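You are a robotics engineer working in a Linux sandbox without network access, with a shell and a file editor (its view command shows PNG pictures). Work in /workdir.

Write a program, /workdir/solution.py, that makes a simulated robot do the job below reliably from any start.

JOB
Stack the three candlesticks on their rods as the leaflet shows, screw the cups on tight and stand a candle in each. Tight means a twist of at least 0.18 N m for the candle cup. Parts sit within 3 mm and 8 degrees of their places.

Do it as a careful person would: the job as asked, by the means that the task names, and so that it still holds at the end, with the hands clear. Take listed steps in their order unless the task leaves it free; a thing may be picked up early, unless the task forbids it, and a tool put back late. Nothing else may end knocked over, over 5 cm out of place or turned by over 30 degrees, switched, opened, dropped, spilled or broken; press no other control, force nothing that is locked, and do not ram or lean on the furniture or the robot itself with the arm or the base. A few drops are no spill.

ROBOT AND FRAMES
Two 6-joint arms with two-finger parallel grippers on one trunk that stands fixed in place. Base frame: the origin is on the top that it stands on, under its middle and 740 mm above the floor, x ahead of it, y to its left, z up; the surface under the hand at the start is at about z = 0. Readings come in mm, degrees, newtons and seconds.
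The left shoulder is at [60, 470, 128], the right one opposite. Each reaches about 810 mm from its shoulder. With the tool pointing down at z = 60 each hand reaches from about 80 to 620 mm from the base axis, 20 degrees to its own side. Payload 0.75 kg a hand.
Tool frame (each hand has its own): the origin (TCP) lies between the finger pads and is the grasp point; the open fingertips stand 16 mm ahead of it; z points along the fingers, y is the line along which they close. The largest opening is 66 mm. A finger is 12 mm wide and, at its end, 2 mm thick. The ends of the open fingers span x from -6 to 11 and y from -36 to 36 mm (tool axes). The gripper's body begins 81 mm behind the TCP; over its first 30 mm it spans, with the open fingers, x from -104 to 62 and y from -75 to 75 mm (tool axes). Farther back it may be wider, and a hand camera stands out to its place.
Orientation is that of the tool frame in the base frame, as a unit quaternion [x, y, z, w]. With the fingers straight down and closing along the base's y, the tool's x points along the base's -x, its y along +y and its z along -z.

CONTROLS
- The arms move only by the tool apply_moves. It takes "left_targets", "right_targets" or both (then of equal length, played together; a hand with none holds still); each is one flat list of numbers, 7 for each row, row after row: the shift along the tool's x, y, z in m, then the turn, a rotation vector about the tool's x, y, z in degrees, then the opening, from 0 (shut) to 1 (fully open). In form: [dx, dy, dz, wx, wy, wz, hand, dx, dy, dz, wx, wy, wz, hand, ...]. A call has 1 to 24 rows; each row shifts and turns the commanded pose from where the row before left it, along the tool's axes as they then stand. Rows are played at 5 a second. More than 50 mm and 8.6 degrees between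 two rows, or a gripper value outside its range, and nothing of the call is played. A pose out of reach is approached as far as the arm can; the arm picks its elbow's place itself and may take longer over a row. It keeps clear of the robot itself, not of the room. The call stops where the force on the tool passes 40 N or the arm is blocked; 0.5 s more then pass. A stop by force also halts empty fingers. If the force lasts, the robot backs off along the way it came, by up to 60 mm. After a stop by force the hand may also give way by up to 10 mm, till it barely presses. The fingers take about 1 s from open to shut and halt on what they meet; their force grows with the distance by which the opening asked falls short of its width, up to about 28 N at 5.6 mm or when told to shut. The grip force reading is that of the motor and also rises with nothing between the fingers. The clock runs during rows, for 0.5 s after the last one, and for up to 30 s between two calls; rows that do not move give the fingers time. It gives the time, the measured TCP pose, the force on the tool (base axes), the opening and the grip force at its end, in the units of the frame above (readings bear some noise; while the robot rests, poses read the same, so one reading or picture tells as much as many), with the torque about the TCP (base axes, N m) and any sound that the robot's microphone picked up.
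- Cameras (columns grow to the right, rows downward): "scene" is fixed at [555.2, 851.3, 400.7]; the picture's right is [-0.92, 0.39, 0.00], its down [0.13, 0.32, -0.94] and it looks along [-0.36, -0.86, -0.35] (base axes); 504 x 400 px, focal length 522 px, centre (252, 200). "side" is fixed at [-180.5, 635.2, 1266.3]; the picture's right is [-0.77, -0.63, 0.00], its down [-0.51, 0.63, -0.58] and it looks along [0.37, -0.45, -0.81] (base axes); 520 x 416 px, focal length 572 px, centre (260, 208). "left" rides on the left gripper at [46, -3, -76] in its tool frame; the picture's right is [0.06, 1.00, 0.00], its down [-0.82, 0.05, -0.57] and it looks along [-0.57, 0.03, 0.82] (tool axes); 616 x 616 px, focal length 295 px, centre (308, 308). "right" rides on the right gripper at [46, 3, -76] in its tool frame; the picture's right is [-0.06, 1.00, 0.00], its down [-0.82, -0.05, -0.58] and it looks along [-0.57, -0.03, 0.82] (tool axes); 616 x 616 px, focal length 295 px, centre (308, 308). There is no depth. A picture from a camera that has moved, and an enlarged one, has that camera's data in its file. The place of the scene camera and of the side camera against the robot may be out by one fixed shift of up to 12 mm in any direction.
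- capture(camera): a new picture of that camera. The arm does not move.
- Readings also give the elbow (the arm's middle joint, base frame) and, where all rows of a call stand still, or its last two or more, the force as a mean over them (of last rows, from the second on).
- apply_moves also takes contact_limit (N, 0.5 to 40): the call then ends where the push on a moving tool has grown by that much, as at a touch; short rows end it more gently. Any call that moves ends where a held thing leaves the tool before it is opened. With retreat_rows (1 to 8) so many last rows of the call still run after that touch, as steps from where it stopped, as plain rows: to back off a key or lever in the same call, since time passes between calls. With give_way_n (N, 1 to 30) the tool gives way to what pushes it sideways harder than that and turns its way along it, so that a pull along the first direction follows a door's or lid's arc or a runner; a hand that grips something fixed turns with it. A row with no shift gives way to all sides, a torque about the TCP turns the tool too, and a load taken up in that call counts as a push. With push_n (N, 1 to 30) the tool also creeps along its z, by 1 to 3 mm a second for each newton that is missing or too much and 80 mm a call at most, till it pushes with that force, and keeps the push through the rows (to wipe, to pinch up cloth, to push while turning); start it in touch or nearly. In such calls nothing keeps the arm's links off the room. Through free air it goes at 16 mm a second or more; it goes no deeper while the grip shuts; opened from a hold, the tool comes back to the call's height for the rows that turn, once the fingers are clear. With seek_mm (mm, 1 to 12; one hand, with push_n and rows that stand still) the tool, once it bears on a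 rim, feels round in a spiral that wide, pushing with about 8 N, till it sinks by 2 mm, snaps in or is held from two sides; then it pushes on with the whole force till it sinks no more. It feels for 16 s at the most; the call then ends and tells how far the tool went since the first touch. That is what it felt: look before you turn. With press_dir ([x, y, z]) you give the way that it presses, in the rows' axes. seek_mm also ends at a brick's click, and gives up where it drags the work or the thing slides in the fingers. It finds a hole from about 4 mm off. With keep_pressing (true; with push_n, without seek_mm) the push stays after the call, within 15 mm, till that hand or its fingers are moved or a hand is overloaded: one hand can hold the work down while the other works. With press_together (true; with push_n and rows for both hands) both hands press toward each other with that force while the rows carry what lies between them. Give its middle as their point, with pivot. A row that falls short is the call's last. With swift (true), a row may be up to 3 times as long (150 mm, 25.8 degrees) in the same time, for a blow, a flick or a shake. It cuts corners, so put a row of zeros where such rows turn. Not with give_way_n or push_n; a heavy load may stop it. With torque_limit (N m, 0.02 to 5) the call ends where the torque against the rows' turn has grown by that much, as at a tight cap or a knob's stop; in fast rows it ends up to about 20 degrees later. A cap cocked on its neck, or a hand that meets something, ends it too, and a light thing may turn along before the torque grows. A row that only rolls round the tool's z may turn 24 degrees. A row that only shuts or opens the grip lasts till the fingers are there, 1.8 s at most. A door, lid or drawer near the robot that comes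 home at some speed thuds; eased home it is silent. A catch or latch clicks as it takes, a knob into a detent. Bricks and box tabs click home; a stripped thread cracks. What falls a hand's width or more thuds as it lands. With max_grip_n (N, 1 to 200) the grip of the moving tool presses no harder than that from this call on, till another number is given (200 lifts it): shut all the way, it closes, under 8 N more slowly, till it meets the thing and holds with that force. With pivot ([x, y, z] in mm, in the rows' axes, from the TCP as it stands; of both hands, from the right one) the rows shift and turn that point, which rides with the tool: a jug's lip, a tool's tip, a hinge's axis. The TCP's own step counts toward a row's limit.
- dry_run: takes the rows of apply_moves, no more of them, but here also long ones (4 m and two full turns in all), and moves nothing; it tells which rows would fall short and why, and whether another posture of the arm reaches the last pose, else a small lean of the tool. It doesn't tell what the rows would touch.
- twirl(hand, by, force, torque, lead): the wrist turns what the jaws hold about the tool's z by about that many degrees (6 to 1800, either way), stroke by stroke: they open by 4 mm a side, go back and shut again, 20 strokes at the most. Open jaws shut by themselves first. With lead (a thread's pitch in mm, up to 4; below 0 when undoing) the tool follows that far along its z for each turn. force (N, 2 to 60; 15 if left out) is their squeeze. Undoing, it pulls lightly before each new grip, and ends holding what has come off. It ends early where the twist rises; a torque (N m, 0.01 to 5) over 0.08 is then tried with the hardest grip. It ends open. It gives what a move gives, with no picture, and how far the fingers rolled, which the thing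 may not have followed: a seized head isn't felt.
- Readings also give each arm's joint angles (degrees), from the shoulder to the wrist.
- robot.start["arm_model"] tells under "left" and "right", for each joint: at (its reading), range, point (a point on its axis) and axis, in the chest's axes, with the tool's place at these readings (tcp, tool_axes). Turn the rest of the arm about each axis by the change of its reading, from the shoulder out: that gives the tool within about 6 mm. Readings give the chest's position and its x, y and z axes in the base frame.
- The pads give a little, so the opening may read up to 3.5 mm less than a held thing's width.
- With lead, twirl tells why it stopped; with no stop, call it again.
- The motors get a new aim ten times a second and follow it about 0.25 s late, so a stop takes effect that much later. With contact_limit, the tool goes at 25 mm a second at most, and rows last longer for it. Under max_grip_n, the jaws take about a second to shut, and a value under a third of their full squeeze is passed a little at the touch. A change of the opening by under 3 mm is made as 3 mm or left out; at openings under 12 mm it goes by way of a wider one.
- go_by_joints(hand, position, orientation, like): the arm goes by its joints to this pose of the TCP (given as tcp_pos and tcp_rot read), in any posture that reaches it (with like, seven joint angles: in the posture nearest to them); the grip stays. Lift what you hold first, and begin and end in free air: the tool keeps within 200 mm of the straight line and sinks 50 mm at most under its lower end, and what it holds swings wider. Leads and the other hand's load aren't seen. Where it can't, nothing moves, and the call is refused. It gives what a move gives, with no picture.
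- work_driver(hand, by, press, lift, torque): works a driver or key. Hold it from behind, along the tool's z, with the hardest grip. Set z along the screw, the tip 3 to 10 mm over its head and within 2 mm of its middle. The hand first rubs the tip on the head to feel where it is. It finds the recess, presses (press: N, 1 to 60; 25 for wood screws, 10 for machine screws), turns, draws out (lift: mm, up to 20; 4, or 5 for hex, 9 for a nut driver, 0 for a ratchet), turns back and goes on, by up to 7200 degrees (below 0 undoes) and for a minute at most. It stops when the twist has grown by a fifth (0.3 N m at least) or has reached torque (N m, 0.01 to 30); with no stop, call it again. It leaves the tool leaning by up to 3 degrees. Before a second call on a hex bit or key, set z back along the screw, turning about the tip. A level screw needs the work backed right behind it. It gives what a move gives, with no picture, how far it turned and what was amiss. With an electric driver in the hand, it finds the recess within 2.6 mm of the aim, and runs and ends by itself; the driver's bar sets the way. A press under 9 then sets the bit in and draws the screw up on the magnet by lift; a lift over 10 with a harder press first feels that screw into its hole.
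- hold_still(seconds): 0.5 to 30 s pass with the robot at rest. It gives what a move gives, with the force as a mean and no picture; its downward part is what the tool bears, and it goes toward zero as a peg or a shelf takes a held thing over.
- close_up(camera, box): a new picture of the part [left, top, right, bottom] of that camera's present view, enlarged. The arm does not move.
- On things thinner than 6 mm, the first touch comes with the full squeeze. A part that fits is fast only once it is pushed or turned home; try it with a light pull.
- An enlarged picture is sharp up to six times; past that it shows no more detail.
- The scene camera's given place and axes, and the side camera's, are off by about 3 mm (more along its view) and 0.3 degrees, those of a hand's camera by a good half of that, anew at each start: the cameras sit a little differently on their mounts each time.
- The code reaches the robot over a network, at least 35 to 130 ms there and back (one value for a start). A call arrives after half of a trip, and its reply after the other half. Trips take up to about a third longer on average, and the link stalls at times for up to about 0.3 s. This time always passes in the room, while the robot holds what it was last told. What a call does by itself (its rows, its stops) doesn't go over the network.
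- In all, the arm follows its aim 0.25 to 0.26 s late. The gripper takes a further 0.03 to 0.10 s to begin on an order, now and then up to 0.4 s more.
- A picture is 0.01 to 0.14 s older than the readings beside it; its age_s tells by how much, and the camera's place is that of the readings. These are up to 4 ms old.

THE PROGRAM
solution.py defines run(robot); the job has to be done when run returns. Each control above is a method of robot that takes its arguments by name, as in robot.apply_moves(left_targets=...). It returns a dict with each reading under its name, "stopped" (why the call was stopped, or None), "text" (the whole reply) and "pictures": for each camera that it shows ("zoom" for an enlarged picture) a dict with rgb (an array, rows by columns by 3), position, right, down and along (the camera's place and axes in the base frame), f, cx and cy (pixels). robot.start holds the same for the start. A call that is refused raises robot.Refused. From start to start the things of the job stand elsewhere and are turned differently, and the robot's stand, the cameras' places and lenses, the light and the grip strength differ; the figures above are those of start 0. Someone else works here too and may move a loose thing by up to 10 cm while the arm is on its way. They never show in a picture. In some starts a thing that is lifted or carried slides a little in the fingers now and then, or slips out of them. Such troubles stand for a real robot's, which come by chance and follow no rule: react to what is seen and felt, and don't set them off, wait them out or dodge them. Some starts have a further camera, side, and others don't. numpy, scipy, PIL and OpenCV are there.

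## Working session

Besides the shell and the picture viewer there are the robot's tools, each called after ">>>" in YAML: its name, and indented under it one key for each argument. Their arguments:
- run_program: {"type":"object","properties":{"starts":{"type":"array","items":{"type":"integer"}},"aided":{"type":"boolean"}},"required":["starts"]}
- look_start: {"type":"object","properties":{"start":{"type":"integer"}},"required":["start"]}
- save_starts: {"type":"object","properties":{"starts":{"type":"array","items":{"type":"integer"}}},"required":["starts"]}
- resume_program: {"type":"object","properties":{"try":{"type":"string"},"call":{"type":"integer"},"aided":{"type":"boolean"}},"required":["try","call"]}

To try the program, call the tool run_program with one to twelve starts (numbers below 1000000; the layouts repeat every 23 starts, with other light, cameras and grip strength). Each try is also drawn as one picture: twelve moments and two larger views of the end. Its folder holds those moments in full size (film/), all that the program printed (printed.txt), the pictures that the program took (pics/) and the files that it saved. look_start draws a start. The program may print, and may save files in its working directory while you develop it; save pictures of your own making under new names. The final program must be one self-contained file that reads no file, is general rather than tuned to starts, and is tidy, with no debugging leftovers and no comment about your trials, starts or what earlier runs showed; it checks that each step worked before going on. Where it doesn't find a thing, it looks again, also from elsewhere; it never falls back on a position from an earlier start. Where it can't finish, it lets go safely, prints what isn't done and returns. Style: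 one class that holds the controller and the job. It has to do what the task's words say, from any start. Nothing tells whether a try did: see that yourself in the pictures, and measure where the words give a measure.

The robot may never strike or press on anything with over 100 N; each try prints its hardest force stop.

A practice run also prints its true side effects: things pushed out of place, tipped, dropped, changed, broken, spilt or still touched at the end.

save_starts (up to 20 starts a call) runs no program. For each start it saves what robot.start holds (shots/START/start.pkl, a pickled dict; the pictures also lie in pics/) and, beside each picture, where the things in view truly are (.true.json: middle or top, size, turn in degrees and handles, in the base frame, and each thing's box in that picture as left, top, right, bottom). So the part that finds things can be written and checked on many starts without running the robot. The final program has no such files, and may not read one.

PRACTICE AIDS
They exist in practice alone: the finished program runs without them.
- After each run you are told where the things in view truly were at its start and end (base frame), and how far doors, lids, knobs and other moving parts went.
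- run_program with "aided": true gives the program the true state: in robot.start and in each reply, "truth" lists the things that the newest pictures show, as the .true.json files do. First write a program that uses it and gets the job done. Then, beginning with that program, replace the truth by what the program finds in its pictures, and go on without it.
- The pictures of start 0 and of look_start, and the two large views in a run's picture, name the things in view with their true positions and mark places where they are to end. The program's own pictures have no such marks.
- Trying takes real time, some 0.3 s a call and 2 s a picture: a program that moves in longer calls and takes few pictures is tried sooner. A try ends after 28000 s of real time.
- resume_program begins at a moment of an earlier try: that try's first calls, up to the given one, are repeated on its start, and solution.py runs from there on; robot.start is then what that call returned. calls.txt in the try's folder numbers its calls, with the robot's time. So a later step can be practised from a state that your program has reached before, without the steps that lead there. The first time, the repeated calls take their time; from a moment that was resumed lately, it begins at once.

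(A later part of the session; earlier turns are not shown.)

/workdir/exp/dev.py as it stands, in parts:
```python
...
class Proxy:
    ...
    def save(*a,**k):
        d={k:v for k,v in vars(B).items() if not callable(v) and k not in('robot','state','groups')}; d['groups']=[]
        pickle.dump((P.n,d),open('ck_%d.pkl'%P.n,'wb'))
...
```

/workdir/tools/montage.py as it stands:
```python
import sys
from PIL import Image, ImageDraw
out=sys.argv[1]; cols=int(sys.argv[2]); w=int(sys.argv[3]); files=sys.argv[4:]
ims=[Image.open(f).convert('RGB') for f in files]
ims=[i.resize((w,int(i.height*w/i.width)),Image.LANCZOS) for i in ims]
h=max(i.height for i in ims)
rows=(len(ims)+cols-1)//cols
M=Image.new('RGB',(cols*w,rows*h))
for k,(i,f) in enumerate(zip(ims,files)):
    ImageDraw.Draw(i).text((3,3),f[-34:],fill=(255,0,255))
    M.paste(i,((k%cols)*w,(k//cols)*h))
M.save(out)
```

>>> run_program:
  starts: [320,321,322,323,324,325,326,327,328,329]

```text
start 320: the program ran to its end; ended at 1678 s after 1113 calls; force stops 0; side effects: none; picture: runs/059_start320/film.png
truly, at the start (base frame, mm): candlestick plank middle [315.0, -65.0, 97.0], turned -90.0 degrees; bell foot middle [177.0, -353.0, 21.0], turned -149.0 degrees; large bead middle [364.0, -532.0, 17.0], turned -7.0 degrees; turned disc middle [305.0, -280.0, 15.0], turned -70.0 degrees; drip plate middle [459.0, -25.0, 14.0], turned 165.0 degrees; dinner candle middle [155.0, -202.0, 43.0], turned -147.0 degrees; bell foot middle [219.0, 172.0, 21.0], turned 24.0 degrees; turned spool middle [274.0, -492.0, 26.0], turned 90.0 degrees; large bead middle [303.0, 193.0, 25.0], turned 24.0 degrees; turned disc middle [478.0, 288.0, 15.0], turned -149.0 degrees; small bead middle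 [320.0, 380.0, 20.0], turned 110.0 degrees; drip plate middle [432.0, 381.0, 14.0], turned -19.0 degrees; dinner candle middle [299.0, -412.0, 52.0], turned -61.0 degrees; bell foot middle [173.0, 57.0, 21.0], turned -71.0 degrees; large bead middle [204.0, -105.0, 25.0], turned 84.0 degrees; turned disc middle [455.0, 222.0, 15.0], turned 91.0 degrees
truly, at the end (base frame, mm): candlestick plank middle [315.0, -65.0, 97.0], turned -89.0 degrees; bell foot middle [316.0, -165.0, 53.0], turned -7.0 degrees; large bead middle [315.0, -165.0, 81.0], turned 110.0 degrees; turned disc middle [316.0, -164.0, 103.0], turned -63.0 degrees; drip plate middle [316.0, -164.0, 114.0], turned 169.0 degrees; dinner candle middle [314.0, 35.0, 180.0], turned 175.0 degrees; bell foot middle [314.0, 35.0, 53.0], turned -14.0 degrees; turned spool middle [315.0, -65.0, 82.0], turned 52.0 degrees; large bead middle [313.0, 35.0, 81.0], turned 30.0 degrees; turned disc middle [315.0, -66.0, 137.0], turned -168.0 degrees; small bead middle [315.0, -65.0, 153.0], turned 75.0 degrees; drip plate middle [313.0, 36.0, 114.0], turned -52.0 degrees; dinner candle middle [316.0, -165.0, 180.0], turned -2.0 degrees; bell foot middle [315.0, -65.0, 53.0], turned -162.0 degrees; large bead middle [315.0, -65.0, 115.0], turned 30.0 degrees; turned disc middle [313.0, 35.0, 103.0], turned 143.0 degrees

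start 321: the program ran to its end; ended at 1611 s after 1110 calls; force stops 0; side effects: none; picture: runs/059_start321/film.png
truly, at the start (base frame, mm): candlestick plank middle [315.0, -15.0, 97.0], turned -90.0 degrees; bell foot middle [201.0, -106.0, 21.0], turned -16.0 degrees; large bead middle [190.0, 6.0, 25.0], turned -125.0 degrees; turned disc middle [448.0, -175.0, 15.0], turned 34.0 degrees; drip plate middle [460.0, -412.0, 14.0], turned -120.0 degrees; dinner candle middle [258.0, -223.0, 52.0], turned -124.0 degrees; bell foot middle [156.0, 112.0, 18.0], turned 108.0 degrees; turned spool middle [336.0, -442.0, 26.0], turned -39.0 degrees; large bead middle [476.0, 392.0, 25.0], turned 109.0 degrees; turned disc middle [414.0, 32.0, 15.0], turned 99.0 degrees; small bead middle [476.0, 158.0, 20.0], turned 51.0 degrees; drip plate middle [522.0, 272.0, 14.0], turned -60.0 degrees; dinner candle middle [397.0, -347.0, 52.0], turned 128.0 degrees; bell foot middle [181.0, 230.0, 21.0], turned -124.0 degrees; large bead middle [180.0, 337.0, 25.0], turned -114.0 degrees; turned disc middle [207.0, 408.0, 15.0], turned 66.0 degrees
truly, at the end (base frame, mm): candlestick plank middle [306.0, -28.0, 97.0], turned -87.0 degrees; bell foot middle [311.0, -128.0, 53.0], turned -19.0 degrees; large bead middle [312.0, -128.0, 81.0], turned -62.0 degrees; drip plate middle [312.0, -128.0, 114.0], turned -176.0 degrees; dinner candle middle [300.0, 71.0, 180.0], turned -132.0 degrees; bell foot middle [306.0, -28.0, 53.0], turned -151.0 degrees; turned spool middle [306.0, -28.0, 82.0], turned -78.0 degrees; large bead middle [300.0, 71.0, 81.0], turned 96.0 degrees; turned disc middle [305.0, -29.0, 137.0], turned 142.0 degrees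; small bead middle [306.0, -29.0, 153.0], turned -12.0 degrees; drip plate middle [306.0, -29.0, 169.0], turned -143.0 degrees; dinner candle middle [305.0, -29.0, 235.0], turned 135.0 degrees; bell foot middle [300.0, 71.0, 53.0], turned -139.0 degrees; large bead middle [305.0, -29.0, 115.0], turned 117.0 degrees; turned disc middle [300.0, 71.0, 103.0], turned 168.0 degrees; drip plate middle [300.0, 71.0, 114.0], turned 111.0 degrees
Setback: a foot slipped out of the left hand.
Setback: a large bead was not seen where it had been.

start 322: the program ran to its end; ended at 1508 s after 1014 calls; force stops 0; side effects: none; picture: runs/059_start322/film.png
truly, at the start (base frame, mm): candlestick plank middle [315.0, -65.0, 97.0], turned -90.0 degrees; bell foot middle [413.0, -530.0, 18.0], turned -44.0 degrees; large bead middle [238.0, -302.0, 25.0], turned 130.0 degrees; turned disc middle [165.0, -74.0, 13.0], turned 90.0 degrees; drip plate middle [304.0, -509.0, 14.0], turned 77.0 degrees; dinner candle middle [309.0, -407.0, 52.0], turned 34.0 degrees; bell foot middle [395.0, 390.0, 20.0], turned -93.0 degrees; turned spool middle [377.0, -256.0, 26.0], turned -154.0 degrees; large bead middle [476.0, -10.0, 25.0], turned 37.0 degrees; turned disc middle [473.0, 149.0, 15.0], turned -55.0 degrees; small bead middle [483.0, 232.0, 20.0], turned 134.0 degrees; drip plate middle [326.0, 306.0, 14.0], turned 39.0 degrees; dinner candle middle [508.0, -341.0, 52.0], turned -71.0 degrees; bell foot middle [226.0, 31.0, 21.0], turned -3.0 degrees; large bead middle [493.0, 74.0, 25.0], turned -100.0 degrees; turned disc middle [243.0, 363.0, 15.0], turned 11.0 degrees
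truly, at the end (base frame, mm): candlestick plank middle [313.0, -65.0, 97.0], turned -90.0 degrees; bell foot middle [313.0, -65.0, 53.0], turned 48.0 degrees; large bead middle [314.0, -64.0, 115.0], turned 98.0 degrees; turned disc middle [313.0, -165.0, 103.0], turned -18.0 degrees; drip plate middle [314.0, -165.0, 114.0], turned 61.0 degrees; dinner candle middle [313.0, -65.0, 235.0], turned 86.0 degrees; bell foot middle [314.0, 35.0, 53.0], turned 163.0 degrees; turned spool middle [313.0, -64.0, 82.0], turned -172.0 degrees; large bead middle [313.0, -164.0, 81.0], turned 34.0 degrees; turned disc middle [314.0, -65.0, 137.0], turned -108.0 degrees; small bead middle [313.0, -65.0, 153.0], turned 96.0 degrees; drip plate middle [313.0, 36.0, 114.0], turned 13.0 degrees; dinner candle middle [313.0, -165.0, 180.0], turned -33.0 degrees; bell foot middle [313.0, -164.0, 53.0], turned 80.0 degrees; large bead middle [314.0, 35.0, 81.0], turned -100.0 degrees; turned disc middle [314.0, 35.0, 103.0], turned -50.0 degrees
Setback: a spool was not seen where it had been.

start 323: the program ran to its end; ended at 1529 s after 1043 calls; force stops 0; side effects: none; picture: runs/059_start323/film.png
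truly, at the start (base frame, mm): candlestick plank middle [315.0, -65.0, 97.0], turned -90.0 degrees; bell foot middle [219.0, -310.0, 21.0], turned 28.0 degrees; large bead middle [254.0, -403.0, 25.0], turned -133.0 degrees; turned disc middle [348.0, -521.0, 13.0], turned -179.0 degrees; drip plate middle [484.0, -91.0, 14.0], turned -37.0 degrees; dinner candle middle [270.0, -476.0, 52.0], turned 88.0 degrees; bell foot middle [268.0, 309.0, 21.0], turned 177.0 degrees; turned spool middle [447.0, -461.0, 26.0], turned -55.0 degrees; large bead middle [153.0, -24.0, 18.0], turned -33.0 degrees; turned disc middle [465.0, 154.0, 15.0], turned -180.0 degrees; small bead middle [212.0, 403.0, 13.0], turned 179.0 degrees; drip plate middle [417.0, 340.0, 14.0], turned -144.0 degrees; dinner candle middle [471.0, -374.0, 52.0], turned -78.0 degrees; bell foot middle [205.0, -154.0, 21.0], turned 174.0 degrees; large bead middle [301.0, 402.0, 17.0], turned -161.0 degrees; turned disc middle [163.0, 191.0, 13.0], turned 102.0 degrees
truly, at the end (base frame, mm): candlestick plank middle [317.0, -65.0, 97.0], turned -91.0 degrees; bell foot middle [316.0, -164.0, 53.0], turned 65.0 degrees; large bead middle [318.0, -65.0, 115.0], turned 7.0 degrees; turned disc middle [315.0, -165.0, 103.0], turned -21.0 degrees; drip plate middle [316.0, -165.0, 114.0], turned -1.0 degrees; dinner candle middle [317.0, -65.0, 235.0], turned 103.0 degrees; bell foot middle [319.0, 35.0, 53.0], turned -160.0 degrees; turned spool middle [318.0, -65.0, 82.0], turned -27.0 degrees; large bead middle [316.0, -165.0, 81.0], turned -168.0 degrees; turned disc middle [319.0, 35.0, 103.0], turned 128.0 degrees; small bead middle [317.0, -65.0, 153.0], turned -104.0 degrees; drip plate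 middle [317.0, -65.0, 169.0], turned 170.0 degrees; dinner candle middle [319.0, 35.0, 180.0], turned -33.0 degrees; bell foot middle [318.0, -65.0, 53.0], turned -161.0 degrees; large bead middle [319.0, 35.0, 81.0], turned 63.0 degrees; turned disc middle [317.0, -65.0, 137.0], turned -167.0 degrees
Setback: a foot was not seen where it had been.

start 324: the program ran to its end; ended at 1517 s after 1139 calls; force stops 0; side effects: none; picture: runs/059_start324/film.png
truly, at the start (base frame, mm): candlestick plank middle [315.0, -65.0, 97.0], turned -90.0 degrees; bell foot middle [449.0, -95.0, 21.0], turned -156.0 degrees; large bead middle [264.0, -580.0, 16.0], turned 1.0 degrees; turned disc middle [195.0, -397.0, 15.0], turned -126.0 degrees; drip plate middle [385.0, -308.0, 14.0], turned 87.0 degrees; dinner candle middle [205.0, -498.0, 52.0], turned 176.0 degrees; bell foot middle [413.0, 3.0, 21.0], turned 49.0 degrees; turned spool middle [156.0, -205.0, 22.0], turned -109.0 degrees; large bead middle [153.0, 299.0, 17.0], turned 156.0 degrees; turned disc middle [372.0, 379.0, 15.0], turned -165.0 degrees; small bead middle [451.0, 304.0, 20.0], turned 37.0 degrees; drip plate middle [225.0, 61.0, 14.0], turned -94.0 degrees; dinner candle middle [294.0, -299.0, 52.0], turned -33.0 degrees; bell foot middle [218.0, 188.0, 21.0], turned 83.0 degrees; large bead middle [180.0, -62.0, 25.0], turned -14.0 degrees; turned disc middle [197.0, 379.0, 15.0], turned 20.0 degrees
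truly, at the end (base frame, mm): candlestick plank middle [315.0, -60.0, 97.0], turned -90.0 degrees; bell foot middle [315.0, -160.0, 53.0], turned -162.0 degrees; large bead middle [315.0, -59.0, 115.0], turned -17.0 degrees; turned disc middle [315.0, -159.0, 103.0], turned 9.0 degrees; drip plate middle [315.0, -159.0, 114.0], turned 18.0 degrees; dinner candle middle [314.0, -60.0, 235.0], turned 26.0 degrees; bell foot middle [315.0, -60.0, 53.0], turned 82.0 degrees; turned spool middle [314.0, -60.0, 82.0], turned 146.0 degrees; large bead middle [314.0, 39.0, 81.0], turned -79.0 degrees; turned disc middle [314.0, 40.0, 103.0], turned 172.0 degrees; small bead middle [315.0, -59.0, 153.0], turned -1.0 degrees; drip plate middle [315.0, -59.0, 169.0], turned -127.0 degrees; dinner candle middle [315.0, -160.0, 180.0], turned -11.0 degrees; bell foot middle [314.0, 40.0, 53.0], turned 92.0 degrees; large bead middle [315.0, -160.0, 81.0], turned -62.0 degrees; turned disc middle [315.0, -60.0, 137.0], turned -153.0 degrees

start 325: the program ran to its end; ended at 1535 s after 1081 calls; force stops 0; side effects: none; picture: runs/059_start325/film.png
truly, at the start (base frame, mm): candlestick plank middle [348.0, -96.0, 97.0], turned 179.0 degrees; bell foot middle [269.0, -501.0, 21.0], turned 79.0 degrees; large bead middle [315.0, -185.0, 25.0], turned -76.0 degrees; turned disc middle [163.0, -297.0, 13.0], turned -57.0 degrees; drip plate middle [442.0, -257.0, 14.0], turned -24.0 degrees; dinner candle middle [346.0, -527.0, 43.0], turned 147.0 degrees; bell foot middle [256.0, 37.0, 21.0], turned -19.0 degrees; turned spool middle [271.0, -261.0, 26.0], turned -118.0 degrees; large bead middle [308.0, 309.0, 25.0], turned -2.0 degrees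; turned disc middle [217.0, 339.0, 15.0], turned 47.0 degrees; small bead middle [267.0, 115.0, 20.0], turned -127.0 degrees; drip plate middle [473.0, 301.0, 14.0], turned -150.0 degrees; dinner candle middle [468.0, -411.0, 52.0], turned 77.0 degrees; bell foot middle [172.0, 87.0, 21.0], turned 71.0 degrees; large bead middle [503.0, 199.0, 25.0], turned 67.0 degrees; turned disc middle [423.0, 389.0, 14.0], turned -19.0 degrees
truly, at the end (base frame, mm): candlestick plank middle [349.0, -97.0, 97.0], turned 177.0 degrees; bell foot middle [349.0, -97.0, 53.0], turned 99.0 degrees; large bead middle [449.0, -101.0, 81.0], turned -69.0 degrees; turned disc middle [449.0, -101.0, 103.0], turned -131.0 degrees; drip plate middle [449.0, -101.0, 114.0], turned 51.0 degrees; dinner candle middle [249.0, -92.0, 180.0], turned -123.0 degrees; bell foot middle [449.0, -101.0, 53.0], turned -40.0 degrees; turned spool middle [349.0, -97.0, 82.0], turned -91.0 degrees; large bead middle [249.0, -92.0, 81.0], turned -95.0 degrees; turned disc middle [249.0, -93.0, 103.0], turned 98.0 degrees; small bead middle [349.0, -97.0, 153.0], turned -168.0 degrees; drip plate middle [349.0, -97.0, 169.0], turned -175.0 degrees; dinner candle middle [449.0, -102.0, 180.0], turned 137.0 degrees; bell foot middle [249.0, -92.0, 53.0], turned 8.0 degrees; large bead middle [349.0, -97.0, 115.0], turned 28.0 degrees; turned disc middle [349.0, -97.0, 137.0], turned -155.0 degrees
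Setback: a large bead was not seen where it had been.

start 326: the program ran to its end; ended at 1675 s after 1056 calls; force stops 0; side effects: none; picture: runs/059_start326/film.png
truly, at the start (base frame, mm): candlestick plank middle [229.0, -79.0, 96.0], turned 160.0 degrees; bell foot middle [377.0, -524.0, 19.0], turned 63.0 degrees; large bead middle [465.0, -252.0, 25.0], turned 3.0 degrees; turned disc middle [414.0, -385.0, 15.0], turned -144.0 degrees; drip plate middle [244.0, -221.0, 14.0], turned -110.0 degrees; dinner candle middle [287.0, -361.0, 52.0], turned 60.0 degrees; bell foot middle [525.0, 202.0, 20.0], turned 74.0 degrees; turned spool middle [460.0, -126.0, 26.0], turned -13.0 degrees; large bead middle [342.0, 48.0, 25.0], turned 165.0 degrees; turned disc middle [251.0, 378.0, 15.0], turned -114.0 degrees; small bead middle [415.0, 378.0, 20.0], turned -176.0 degrees; drip plate middle [468.0, 78.0, 14.0], turned 89.0 degrees; dinner candle middle [173.0, -227.0, 52.0], turned -79.0 degrees; bell foot middle [297.0, 162.0, 21.0], turned -96.0 degrees; large bead middle [379.0, 164.0, 25.0], turned -94.0 degrees; turned disc middle [156.0, 316.0, 11.0], turned 119.0 degrees
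truly, at the end (base frame, mm): candlestick plank middle [249.0, -48.0, 96.0], turned 145.0 degrees; bell foot middle [332.0, -105.0, 53.0], turned -102.0 degrees; large bead middle [331.0, -105.0, 81.0], turned -36.0 degrees; turned disc middle [331.0, -105.0, 103.0], turned -85.0 degrees; drip plate middle [330.0, -105.0, 114.0], turned -126.0 degrees; dinner candle middle [247.0, -49.0, 234.0], turned 113.0 degrees; bell foot middle [167.0, 9.0, 51.0], turned -48.0 degrees; turned spool middle [249.0, -49.0, 81.0], turned -40.0 degrees; large bead middle [166.0, 8.0, 79.0], turned 125.0 degrees; turned disc middle [248.0, -48.0, 136.0], turned -115.0 degrees; small bead middle [248.0, -48.0, 152.0], turned 99.0 degrees; drip plate middle [166.0, 9.0, 112.0], turned 20.0 degrees; dinner candle middle [166.0, 8.0, 178.0], turned -19.0 degrees; bell foot middle [249.0, -48.0, 52.0], turned -165.0 degrees; large bead middle [248.0, -48.0, 114.0], turned -170.0 degrees; turned disc middle [166.0, 8.0, 101.0], turned -122.0 degrees

start 327: the program ran to its end; ended at 1856 s after 1282 calls; force stops 0; side effects: none; picture: runs/059_start327/film.png
truly, at the start (base frame, mm): candlestick plank middle [315.0, -15.0, 97.0], turned -90.0 degrees; bell foot middle [280.0, -475.0, 19.0], turned 38.0 degrees; large bead middle [480.0, -94.0, 25.0], turned 141.0 degrees; turned disc middle [218.0, -151.0, 15.0], turned -7.0 degrees; drip plate middle [468.0, -240.0, 14.0], turned 12.0 degrees; dinner candle middle [301.0, -222.0, 52.0], turned -131.0 degrees; bell foot middle [194.0, 56.0, 21.0], turned -137.0 degrees; turned spool middle [378.0, -476.0, 23.0], turned -150.0 degrees; large bead middle [438.0, 492.0, 16.0], turned -3.0 degrees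; turned disc middle [259.0, 389.0, 15.0], turned 103.0 degrees; small bead middle [228.0, 316.0, 20.0], turned 116.0 degrees; drip plate middle [443.0, 42.0, 14.0], turned 35.0 degrees; dinner candle middle [238.0, -248.0, 52.0], turned 15.0 degrees; bell foot middle [173.0, 250.0, 21.0], turned 116.0 degrees; large bead middle [457.0, 368.0, 25.0], turned 46.0 degrees; turned disc middle [178.0, 411.0, 15.0], turned -176.0 degrees
truly, at the end (base frame, mm): candlestick plank middle [308.0, -28.0, 97.0], turned -90.0 degrees; bell foot middle [308.0, -128.0, 53.0], turned 161.0 degrees; large bead middle [307.0, -128.0, 81.0], turned 152.0 degrees; turned disc middle [309.0, -28.0, 137.0], turned 82.0 degrees; drip plate middle [308.0, -128.0, 114.0], turned 19.0 degrees; dinner candle middle [308.0, -29.0, 235.0], turned -93.0 degrees; bell foot middle [309.0, -28.0, 53.0], turned 118.0 degrees; turned spool middle [308.0, -28.0, 82.0], turned -62.0 degrees; large bead middle [309.0, 71.0, 81.0], turned -45.0 degrees; turned disc middle [309.0, 71.0, 103.0], turned 103.0 degrees; small bead middle [309.0, -28.0, 153.0], turned 36.0 degrees; drip plate middle [309.0, 71.0, 114.0], turned 70.0 degrees; dinner candle middle [308.0, -128.0, 180.0], turned 37.0 degrees; bell foot middle [309.0, 71.0, 53.0], turned 157.0 degrees; large bead middle [309.0, -28.0, 115.0], turned 9.0 degrees; turned disc middle [307.0, -129.0, 103.0], turned -134.0 degrees
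Setback: a disc did not come to sit in its place.

start 328: the program ran to its end; ended at 1648 s after 1191 calls; force stops 0; side effects: none; picture: runs/059_start328/film.png
truly, at the start (base frame, mm): candlestick plank middle [334.0, -87.0, 97.0], turned -87.0 degrees; bell foot middle [231.0, -351.0, 21.0], turned -64.0 degrees; large bead middle [227.0, -531.0, 17.0], turned -151.0 degrees; turned disc middle [155.0, -92.0, 11.0], turned 156.0 degrees; drip plate middle [478.0, -120.0, 14.0], turned 164.0 degrees; dinner candle middle [110.0, -317.0, 11.0], turned -90.0 degrees; bell foot middle [220.0, 19.0, 21.0], turned -20.0 degrees; turned spool middle [417.0, -428.0, 26.0], turned -177.0 degrees; large bead middle [324.0, 193.0, 25.0], turned -54.0 degrees; turned disc middle [400.0, 268.0, 15.0], turned -6.0 degrees; small bead middle [345.0, 115.0, 20.0], turned -75.0 degrees; drip plate middle [503.0, 247.0, 14.0], turned 161.0 degrees; dinner candle middle [483.0, -352.0, 52.0], turned -151.0 degrees; bell foot middle [464.0, 339.0, 21.0], turned -90.0 degrees; large bead middle [223.0, 171.0, 25.0], turned -113.0 degrees; turned disc middle [184.0, 336.0, 15.0], turned 35.0 degrees
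truly, at the end (base frame, mm): candlestick plank middle [333.0, -91.0, 97.0], turned -88.0 degrees; bell foot middle [336.0, -190.0, 53.0], turned -101.0 degrees; large bead middle [332.0, -91.0, 115.0], turned -5.0 degrees; turned disc middle [336.0, -191.0, 103.0], turned 55.0 degrees; drip plate middle [337.0, -191.0, 114.0], turned -100.0 degrees; dinner candle middle [332.0, -91.0, 235.0], turned -46.0 degrees; bell foot middle [333.0, -90.0, 53.0], turned -7.0 degrees; turned spool middle [333.0, -90.0, 82.0], turned -129.0 degrees; large bead middle [329.0, 9.0, 81.0], turned -17.0 degrees; turned disc middle [328.0, 9.0, 103.0], turned -29.0 degrees; small bead middle [333.0, -91.0, 153.0], turned -70.0 degrees; drip plate middle [333.0, -91.0, 169.0], turned 129.0 degrees; dinner candle middle [329.0, 9.0, 180.0], turned -105.0 degrees; bell foot middle [329.0, 9.0, 53.0], turned -46.0 degrees; large bead middle [337.0, -191.0, 81.0], turned -166.0 degrees; turned disc middle [333.0, -91.0, 137.0], turned 151.0 degrees

start 329: the program ran to its end; ended at 1661 s after 1107 calls; force stops 0; side effects: none; picture: runs/059_start329/film.png
truly, at the start (base frame, mm): candlestick plank middle [287.0, -77.0, 96.0], turned 176.0 degrees; bell foot middle [214.0, -318.0, 21.0], turned 43.0 degrees; large bead middle [233.0, -624.0, 16.0], turned -59.0 degrees; turned disc middle [415.0, -476.0, 15.0], turned -70.0 degrees; drip plate middle [413.0, -335.0, 14.0], turned 71.0 degrees; dinner candle middle [179.0, -223.0, 52.0], turned 115.0 degrees; bell foot middle [435.0, 24.0, 21.0], turned 92.0 degrees; turned spool middle [187.0, -400.0, 26.0], turned -108.0 degrees; large bead middle [442.0, 310.0, 25.0], turned 82.0 degrees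; turned disc middle [223.0, 38.0, 15.0], turned 107.0 degrees; small bead middle [264.0, 326.0, 20.0], turned 11.0 degrees; drip plate middle [199.0, 174.0, 14.0], turned 36.0 degrees; dinner candle middle [319.0, -390.0, 52.0], turned -154.0 degrees; bell foot middle [328.0, 152.0, 21.0], turned 81.0 degrees; large bead middle [509.0, 188.0, 25.0], turned -81.0 degrees; turned disc middle [158.0, 346.0, 12.0], turned 54.0 degrees
truly, at the end (base frame, mm): candlestick plank middle [284.0, -81.0, 96.0], turned 174.0 degrees; bell foot middle [383.0, -92.0, 53.0], turned 2.0 degrees; large bead middle [383.0, -91.0, 81.0], turned 93.0 degrees; turned disc middle [383.0, -92.0, 103.0], turned 9.0 degrees; drip plate middle [383.0, -92.0, 114.0], turned 80.0 degrees; dinner candle middle [184.0, -71.0, 178.0], turned 138.0 degrees; bell foot middle [285.0, -81.0, 52.0], turned 80.0 degrees; turned spool middle [283.0, -81.0, 81.0], turned 148.0 degrees; large bead middle [283.0, -81.0, 114.0], turned 42.0 degrees; turned disc middle [284.0, -81.0, 136.0], turned 118.0 degrees; small bead middle [283.0, -81.0, 152.0], turned 40.0 degrees; drip plate middle [184.0, -71.0, 112.0], turned -5.0 degrees; dinner candle middle [282.0, -81.0, 234.0], turned -170.0 degrees; bell foot middle [185.0, -70.0, 51.0], turned 19.0 degrees; large bead middle [185.0, -71.0, 79.0], turned -127.0 degrees; turned disc middle [184.0, -70.0, 101.0], turned 155.0 degrees
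Setback: a large bead was not seen where it had been.
```

```bash
cd /workdir; ls runs/059_start320 runs/059_start320/film; for s in 320 321 322 323 324 325 326 327 328 329; do echo == $s; cat runs/059_start$s/printed.txt; done; cmp solution.py runs/059_start320/solution.py && echo same; tail -5 runs/059_start320/calls.txt | cut -c1-300; python3 -c "
from PIL import Image;import glob
for f in sorted(glob.glob('runs/059_start320/film/*')): print(f, Image.open(f).size)"
```

```text
runs/059_start320:
calls.txt
film
film.png
pics
printed.txt
solution.py

runs/059_start320/film:
00_0s.png
01_49s.png
02_94s.png
03_155s.png
04_251s.png
05_404s.png
06_561s.png
07_771s.png
08_950s.png
09_1180s.png
10_1392s.png
11_1678s.png
== 320
== 321
Setback: a foot slipped out of the left hand.
Setback: a large bead was not seen where it had been.
== 322
Setback: a spool was not seen where it had been.
== 323
Setback: a foot was not seen where it had been.
== 324
== 325
Setback: a large bead was not seen where it had been.
== 326
== 327
Setback: a disc did not come to sit in its place.
== 328
== 329
Setback: a large bead was not seen where it had been.
same
1109 1670.6 s apply_moves
1110 1672.5 s apply_moves
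1111 1672.7 s close_up
1112 1674.3 s apply_moves
1113 1678.2 s apply_moves
runs/059_start320/film/00_0s.png (640, 400)
runs/059_start320/film/01_49s.png (640, 400)
runs/059_start320/film/02_94s.png (640, 400)
runs/059_start320/film/03_155s.png (640, 400)
runs/059_start320/film/04_251s.png (640, 400)
runs/059_start320/film/05_404s.png (640, 400)
runs/059_start320/film/06_561s.png (640, 400)
runs/059_start320/film/07_771s.png (640, 400)
runs/059_start320/film/08_950s.png (640, 400)
runs/059_start320/film/09_1180s.png (640, 400)
runs/059_start320/film/10_1392s.png (640, 400)
runs/059_start320/film/11_1678s.png (640, 400)
```

View /workdir/runs/059_start320/film.png

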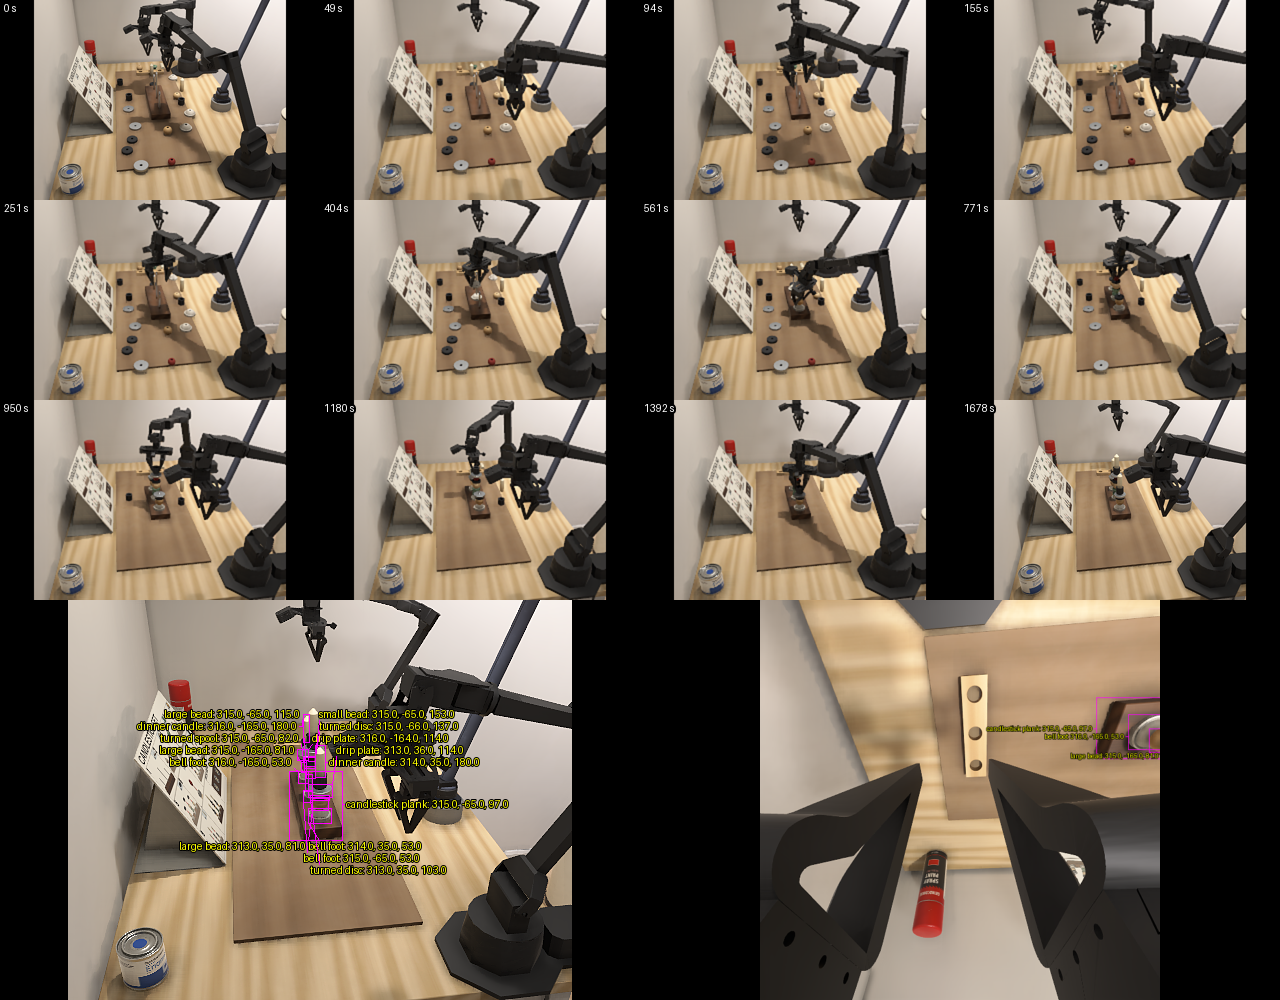

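```bash
cd /workdir; cat tools/pics.py; ls runs/059_start320/pics | tail -30; cat runs/059_start320/pics/$(ls runs/059_start320/pics | grep json | tail -1); python3 - <<'E'
from PIL import Image, ImageDraw
import glob
ims=[]
for s in range(320,330):
    f=sorted(glob.glob(f'runs/059_start{s}/film/*'))[-1]
    im=Image.open(f).convert('RGB').crop((170,40,490,340)).resize((480,450),Image.LANCZOS)
    ImageDraw.Draw(im).text((4,4),str(s),fill=(255,0,0)); ims.append(im)
M=Image.new('RGB',(480*4,450*3))
for i,im in enumerate(ims): M.paste(im,(i%4*480,i//4*450))
M.save('tmp/ends059.png')
E
```

```text
import sys,glob,os,re,subprocess
def table(run):
    calls=[l.split() for l in open(f'runs/{run}/calls.txt')]
    calls=[(int(c[0]),float(c[1])) for c in calls if c[3] in('close_up','capture')]
    fs=sorted([f for f in glob.glob(f'runs/{run}/pics/*.png') if not os.path.basename(f).startswith('000')],key=lambda f:int(os.path.basename(f).split('_')[0]))
    return calls,fs
if __name__=='__main__':
    run,a,b,cols,w=sys.argv[1],*map(int,sys.argv[2:6])
    calls,fs=table(run); print(len(calls),len(fs))
    sel=[(c,f) for c,f in zip(calls,fs) if a<=c[0]<=b]
    print([(c[0],os.path.basename(f)[:-4]) for c,f in sel])
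    subprocess.run(['python3','tools/montage.py','tmp/m.png',str(cols),str(w)]+[f for _,f in sel])
879_zoom.json
879_zoom.png
895_zoom.json
895_zoom.png
910_zoom.json
910_zoom.png
913_zoom.json
913_zoom.png
916_zoom.json
916_zoom.png
918_zoom.json
918_zoom.png
921_zoom.json
921_zoom.png
927_zoom.json
927_zoom.png
930_zoom.json
930_zoom.png
931_zoom.json
931_zoom.png
943_zoom.json
943_zoom.png
947_zoom.json
947_zoom.png
960_zoom.json
960_zoom.png
973_zoom.json
973_zoom.png
986_zoom.json
986_zoom.png
{"position": [324.6, -9.3, 222.3], "right": [-0.9566, -0.2915, 0.0116], "down": [-0.2294, 0.7761, 0.5874], "along": [-0.1801, 0.5592, -0.8093], "f": 1033.7, "cx": 367.5, "cy": 420.0, "age_s": 0.084}
```

View /workdir/tmp/ends059.png

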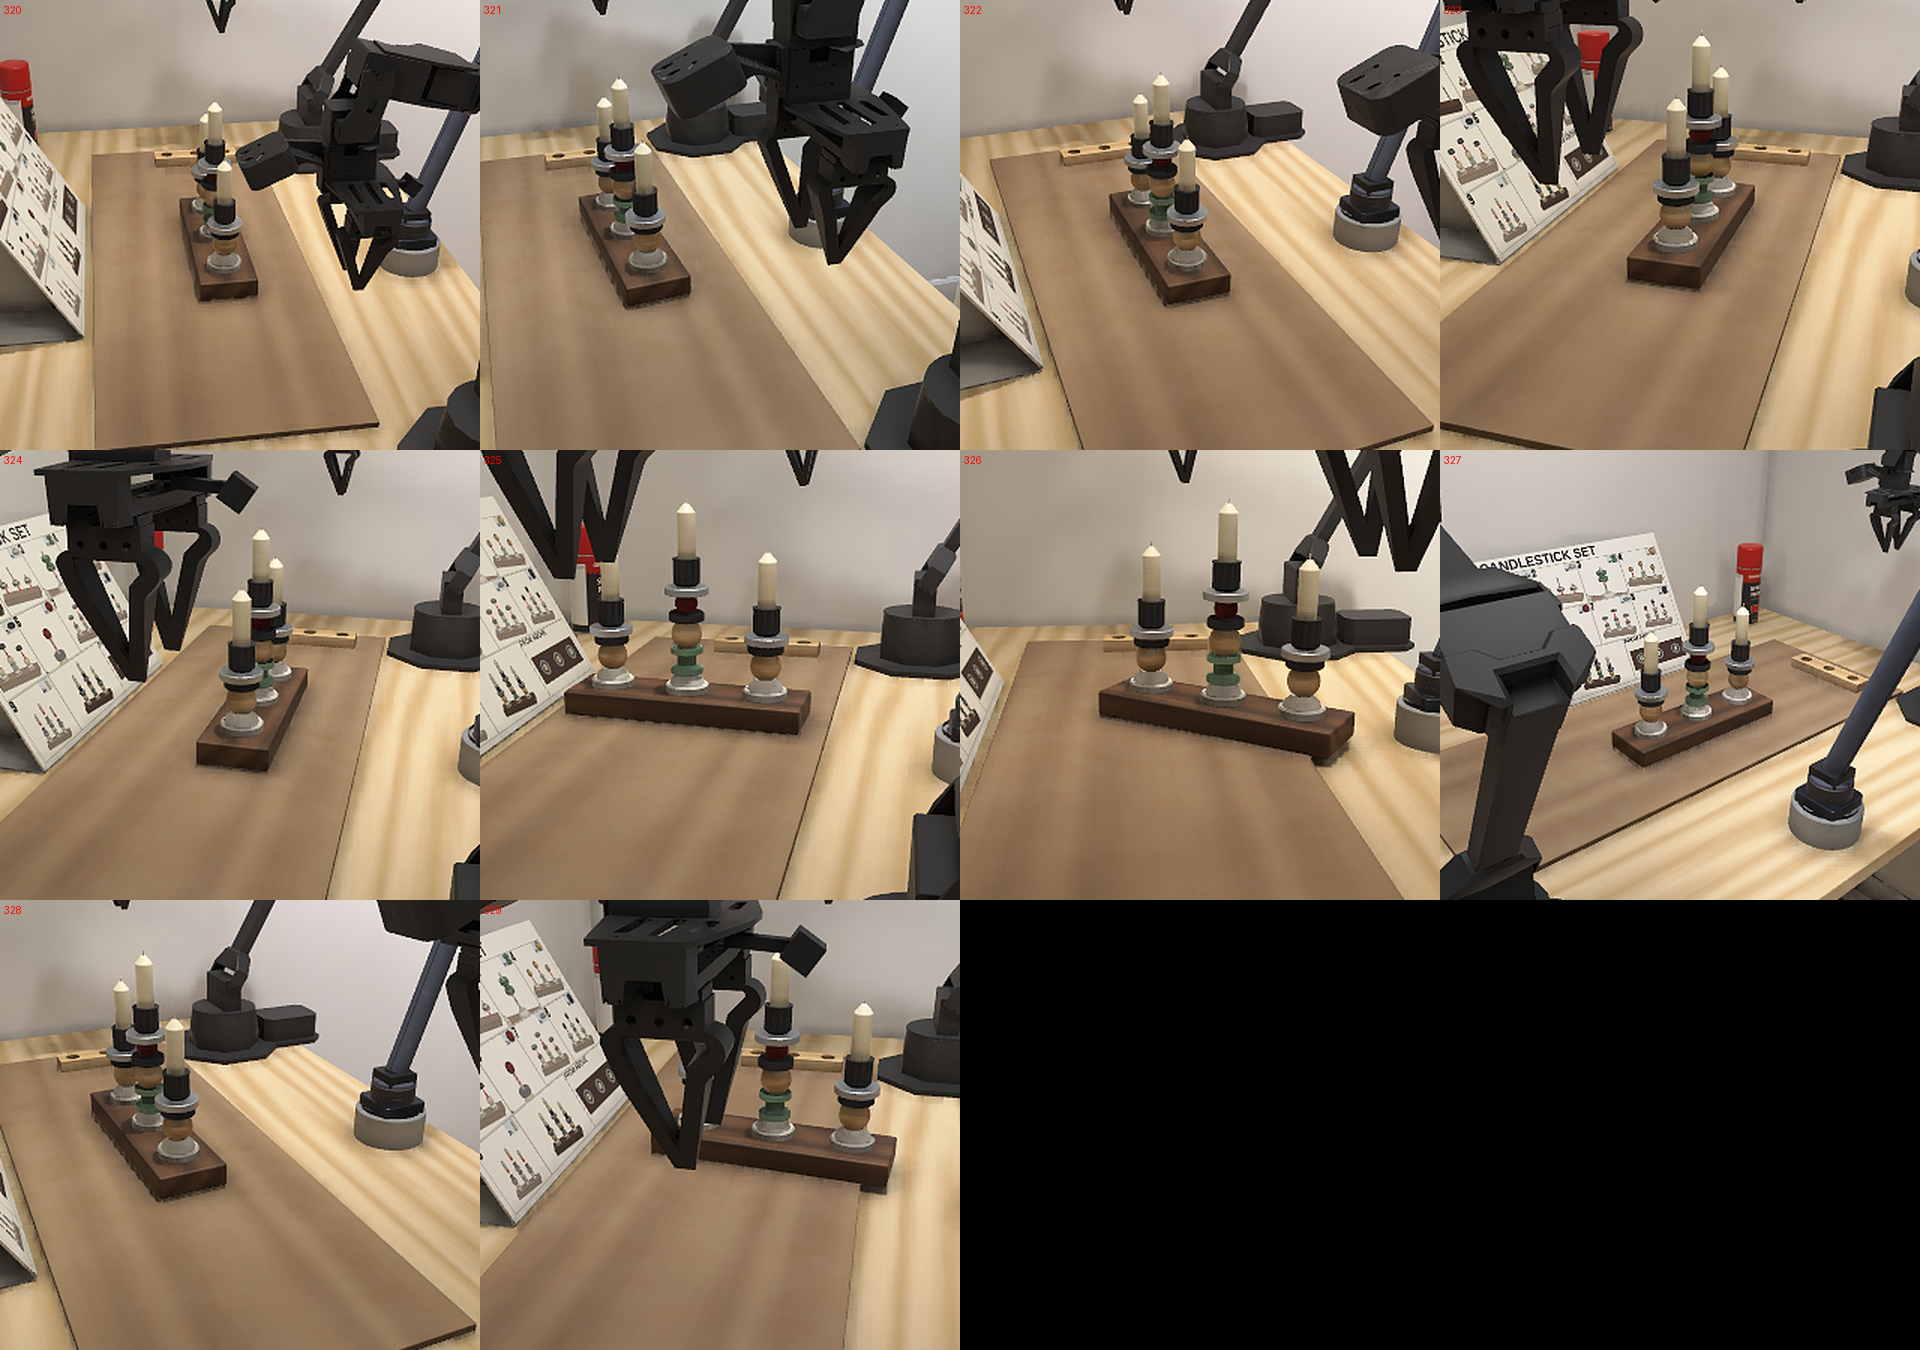

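```bash
cd /workdir; grep -n "^TIGHT\|^SNUG\|TIGHT" src/10_head.py; awk '{print $4}' runs/059_start329/calls.txt | sort | uniq -c; head -3 runs/059_start329/calls.txt; python3 tools/pics.py 059_start329 1030 1107 6 320
```

```text
67:SNUG, TIGHT = 0.08, (0.26, 0.26, 0.23, 0.2, 0.18)
    657 apply_moves
     33 capture
    337 close_up
     72 dry_run
      8 go_by_joints
1 0.8 s go_by_joints
2 4.3 s apply_moves
3 5.2 s go_by_joints
370 370
[(1033, '1097_zoom'), (1035, '1099_zoom'), (1037, '1101_zoom'), (1039, '1103_zoom'), (1041, '1105_zoom'), (1047, '1111_zoom'), (1049, '1113_zoom'), (1050, '1114_zoom'), (1062, '1126_zoom'), (1064, '1128_zoom'), (1070, '1134_zoom'), (1072, '1136_zoom'), (1073, '1137_zoom'), (1083, '1148_zoom'), (1085, '1150_zoom'), (1091, '1156_zoom'), (1093, '1158_zoom'), (1094, '1159_zoom'), (1105, '1170_zoom')]
```

View /workdir/tmp/m.png

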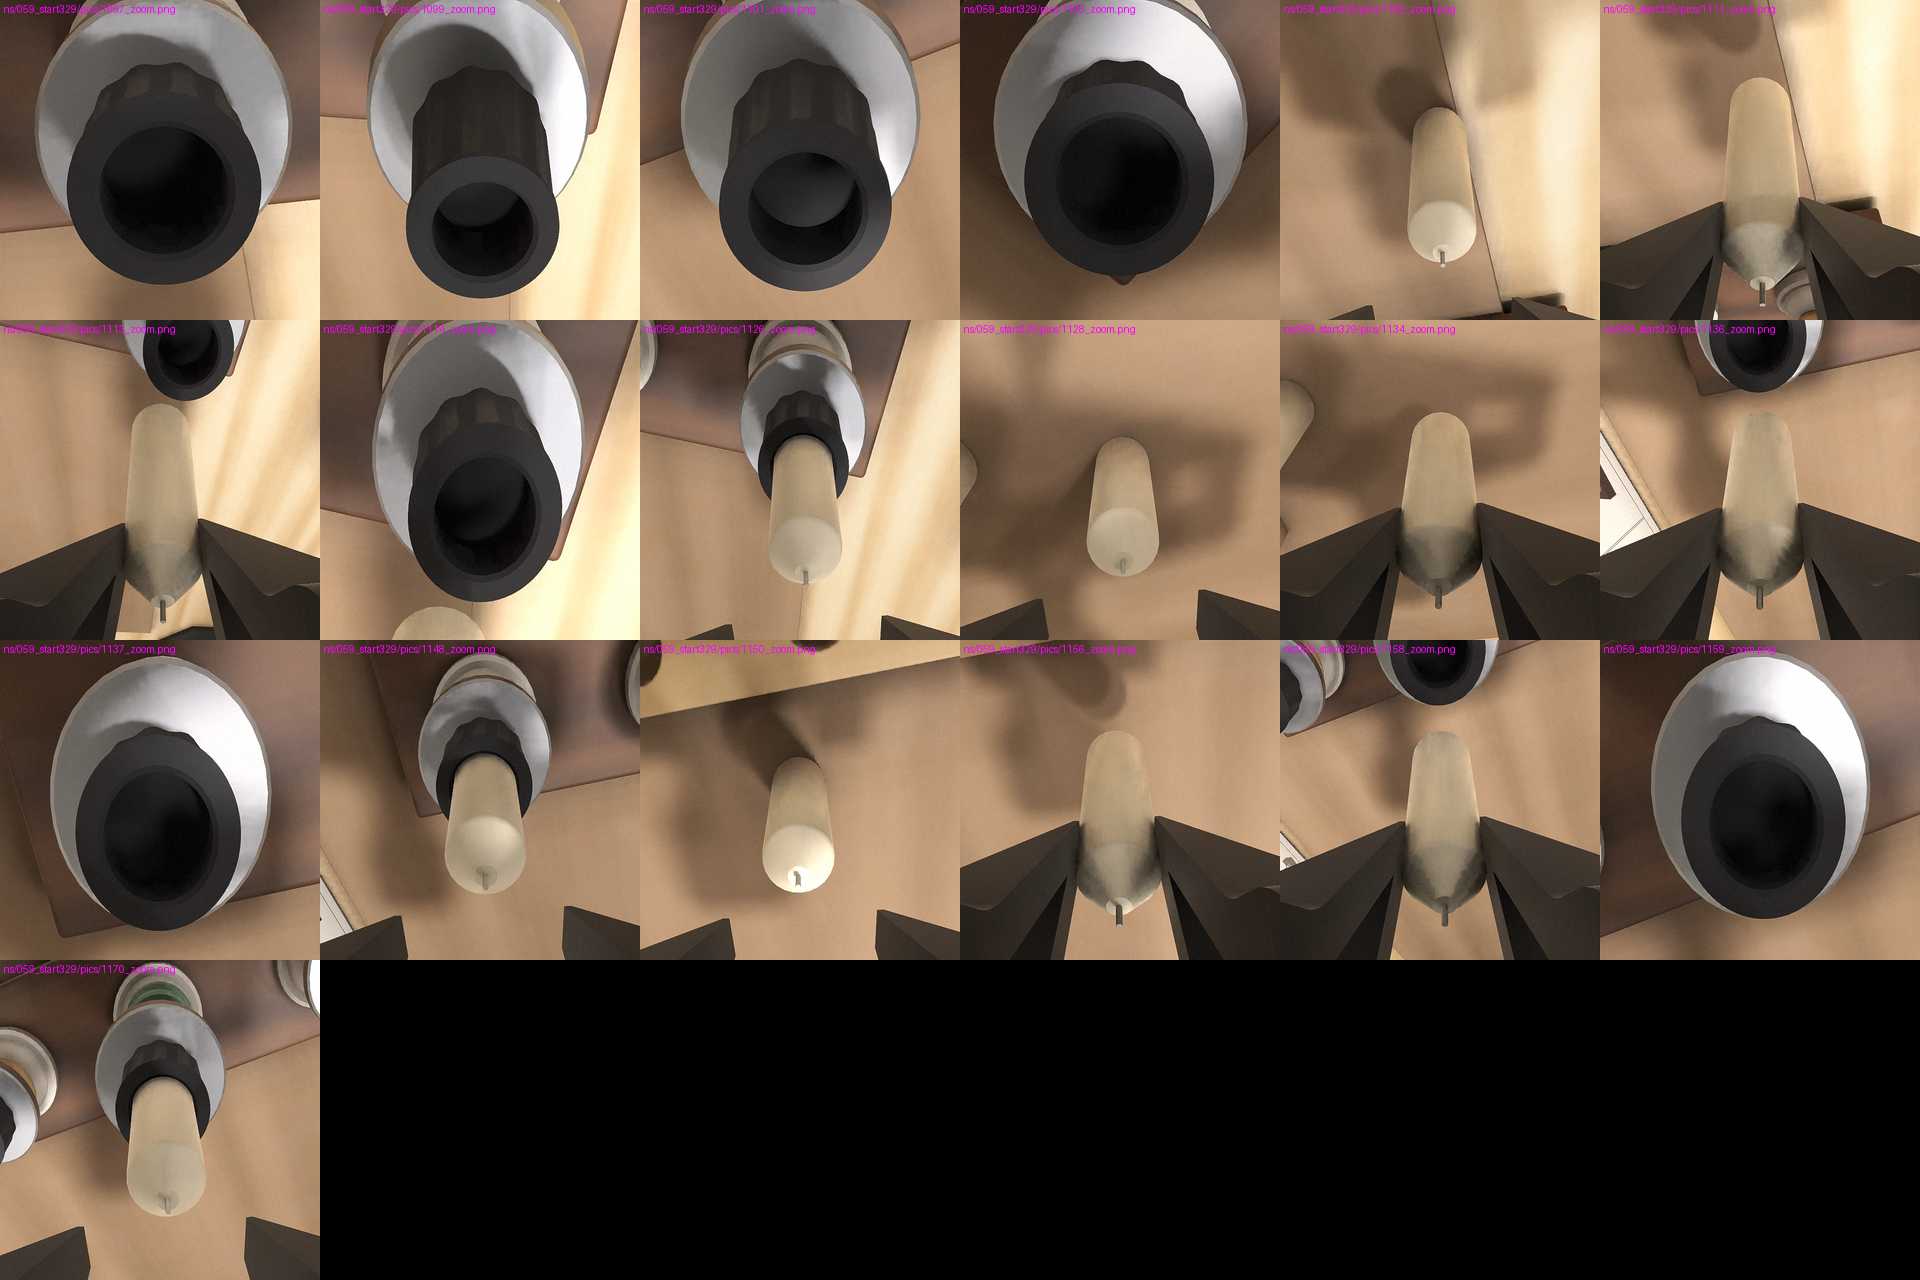

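```bash
cd /workdir; cat tmp/w1.py; for s in 327 321; do echo == $s; grep -n "capture" runs/059_start$s/calls.txt | awk '{printf "%s(%s) ",$1,$2}' | sed 's/[0-9]*://g'; echo; done
```

```text
import sys,json,numpy as np; sys.path.insert(0,'tools'); from pics import table
np.set_printoptions(precision=0,suppress=True)
calls,fs=table(sys.argv[1])
for c,f in zip(calls,fs):
    if int(sys.argv[2])<=c[0]<=int(sys.argv[3]):
        j=json.load(open(f[:-4]+'.json')); p=np.array(j['position']); a=np.array(j['along']); r=np.array(j['right']); d=np.array(j['down'])
        from PIL import Image
        w,h=Image.open(f).size; ray=a+r*(w/2-j['cx'])/j['f']+d*(h/2-j['cy'])/j['f']
        print(c,f.split('/')[-1][:-4],p,'hits z20',(p+ray*(20-p[2])/ray[2])[:2], 'z49',(p+ray*(49-p[2])/ray[2])[:2])
== 327
6(11.4) 8(15.4) 10(18.6) 12(22.7) 14(25.2) 23(32.4) 30(36.5) 36(40.6) 41(44.3) 51(52.2) 60(57.5) 67(64.9) 76(70.8) 80(77.0) 88(89.0) 97(101.6) 103(110.5) 105(114.5) 107(117.7) 109(121.7) 111(124.3) 124(133.2) 139(140.5) 149(146.0) 156(150.6) 170(159.7) 183(167.1) 192(175.1) 207(182.1) 214(189.9) 230(204.9) 247(220.0) 645(806.4) 649(813.1) 652(823.4) 655(828.7) 657(833.5) 662(845.3) 665(849.2) 667(851.2) 670(853.5) 672(855.7) 674(857.8) 676(862.6) 678(866.0) 680(868.5) 682(870.9) 684(875.8) 687(884.0) 691(891.1) 694(895.7) 698(898.3) 701(901.3) 703(903.6) 706(906.1) 709(909.4) 712(912.1) 714(915.4) 717(918.8) 721(925.9) 726(937.2) 731(946.6) 
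== 321
6(11.6) 8(15.6) 10(19.0) 12(23.0) 14(25.6) 27(34.1) 34(39.3) 41(43.9) 47(47.6) 62(57.2) 70(62.1) 76(67.7) 87(73.2) 92(80.4) 101(93.3) 112(106.0) 120(114.9) 122(119.0) 124(122.3) 126(126.3) 128(129.0) 139(135.4) 156(143.1) 166(148.9) 178(156.0) 192(165.2) 204(172.6) 216(179.6) 230(187.2) 240(195.2) 255(210.1) 267(223.2) 350(386.6) 353(395.5) 503(608.3) 506(617.9) 
```

```bash
cd /workdir; python3 tools/pics.py 059_start327 612 650 6 300; cp tmp/m.png tmp/m327a.png;  python3 tools/pics.py 059_start327 717 770 6 300; cp tmp/m.png tmp/m327b.png; python3 tools/pics.py 059_start321 335 366 6 300; cp tmp/m.png tmp/m321.png
```

```text
463 463
[(612, '663_zoom'), (614, '665_zoom'), (615, '666_zoom'), (616, '667_zoom'), (618, '669_zoom'), (619, '670_zoom'), (620, '671_zoom'), (624, '675_zoom'), (625, '676_zoom'), (626, '677_zoom'), (628, '680_zoom'), (631, '683_zoom'), (633, '685_zoom'), (634, '686_zoom'), (636, '688_zoom'), (637, '689_zoom'), (641, '693_zoom'), (642, '694_zoom'), (645, '697_right'), (646, '698_zoom'), (649, '702_right')]
463 463
[(717, '772_right'), (718, '773_zoom'), (721, '776_right'), (722, '777_zoom'), (723, '778_zoom'), (726, '781_right'), (727, '782_zoom'), (728, '783_zoom'), (731, '786_right'), (733, '789_zoom'), (734, '790_zoom'), (735, '791_zoom'), (737, '793_zoom'), (738, '794_zoom'), (739, '795_zoom'), (742, '798_zoom'), (743, '799_zoom'), (744, '800_zoom'), (746, '802_zoom'), (748, '804_zoom'), (754, '810_zoom'), (757, '813_zoom'), (763, '819_zoom'), (765, '821_zoom')]
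400 400
[(335, '371_zoom'), (338, '374_zoom'), (344, '381_zoom'), (350, '387_left'), (353, '391_right'), (354, '392_zoom'), (355, '393_zoom'), (358, '396_zoom'), (360, '398_zoom'), (366, '404_zoom')]
```

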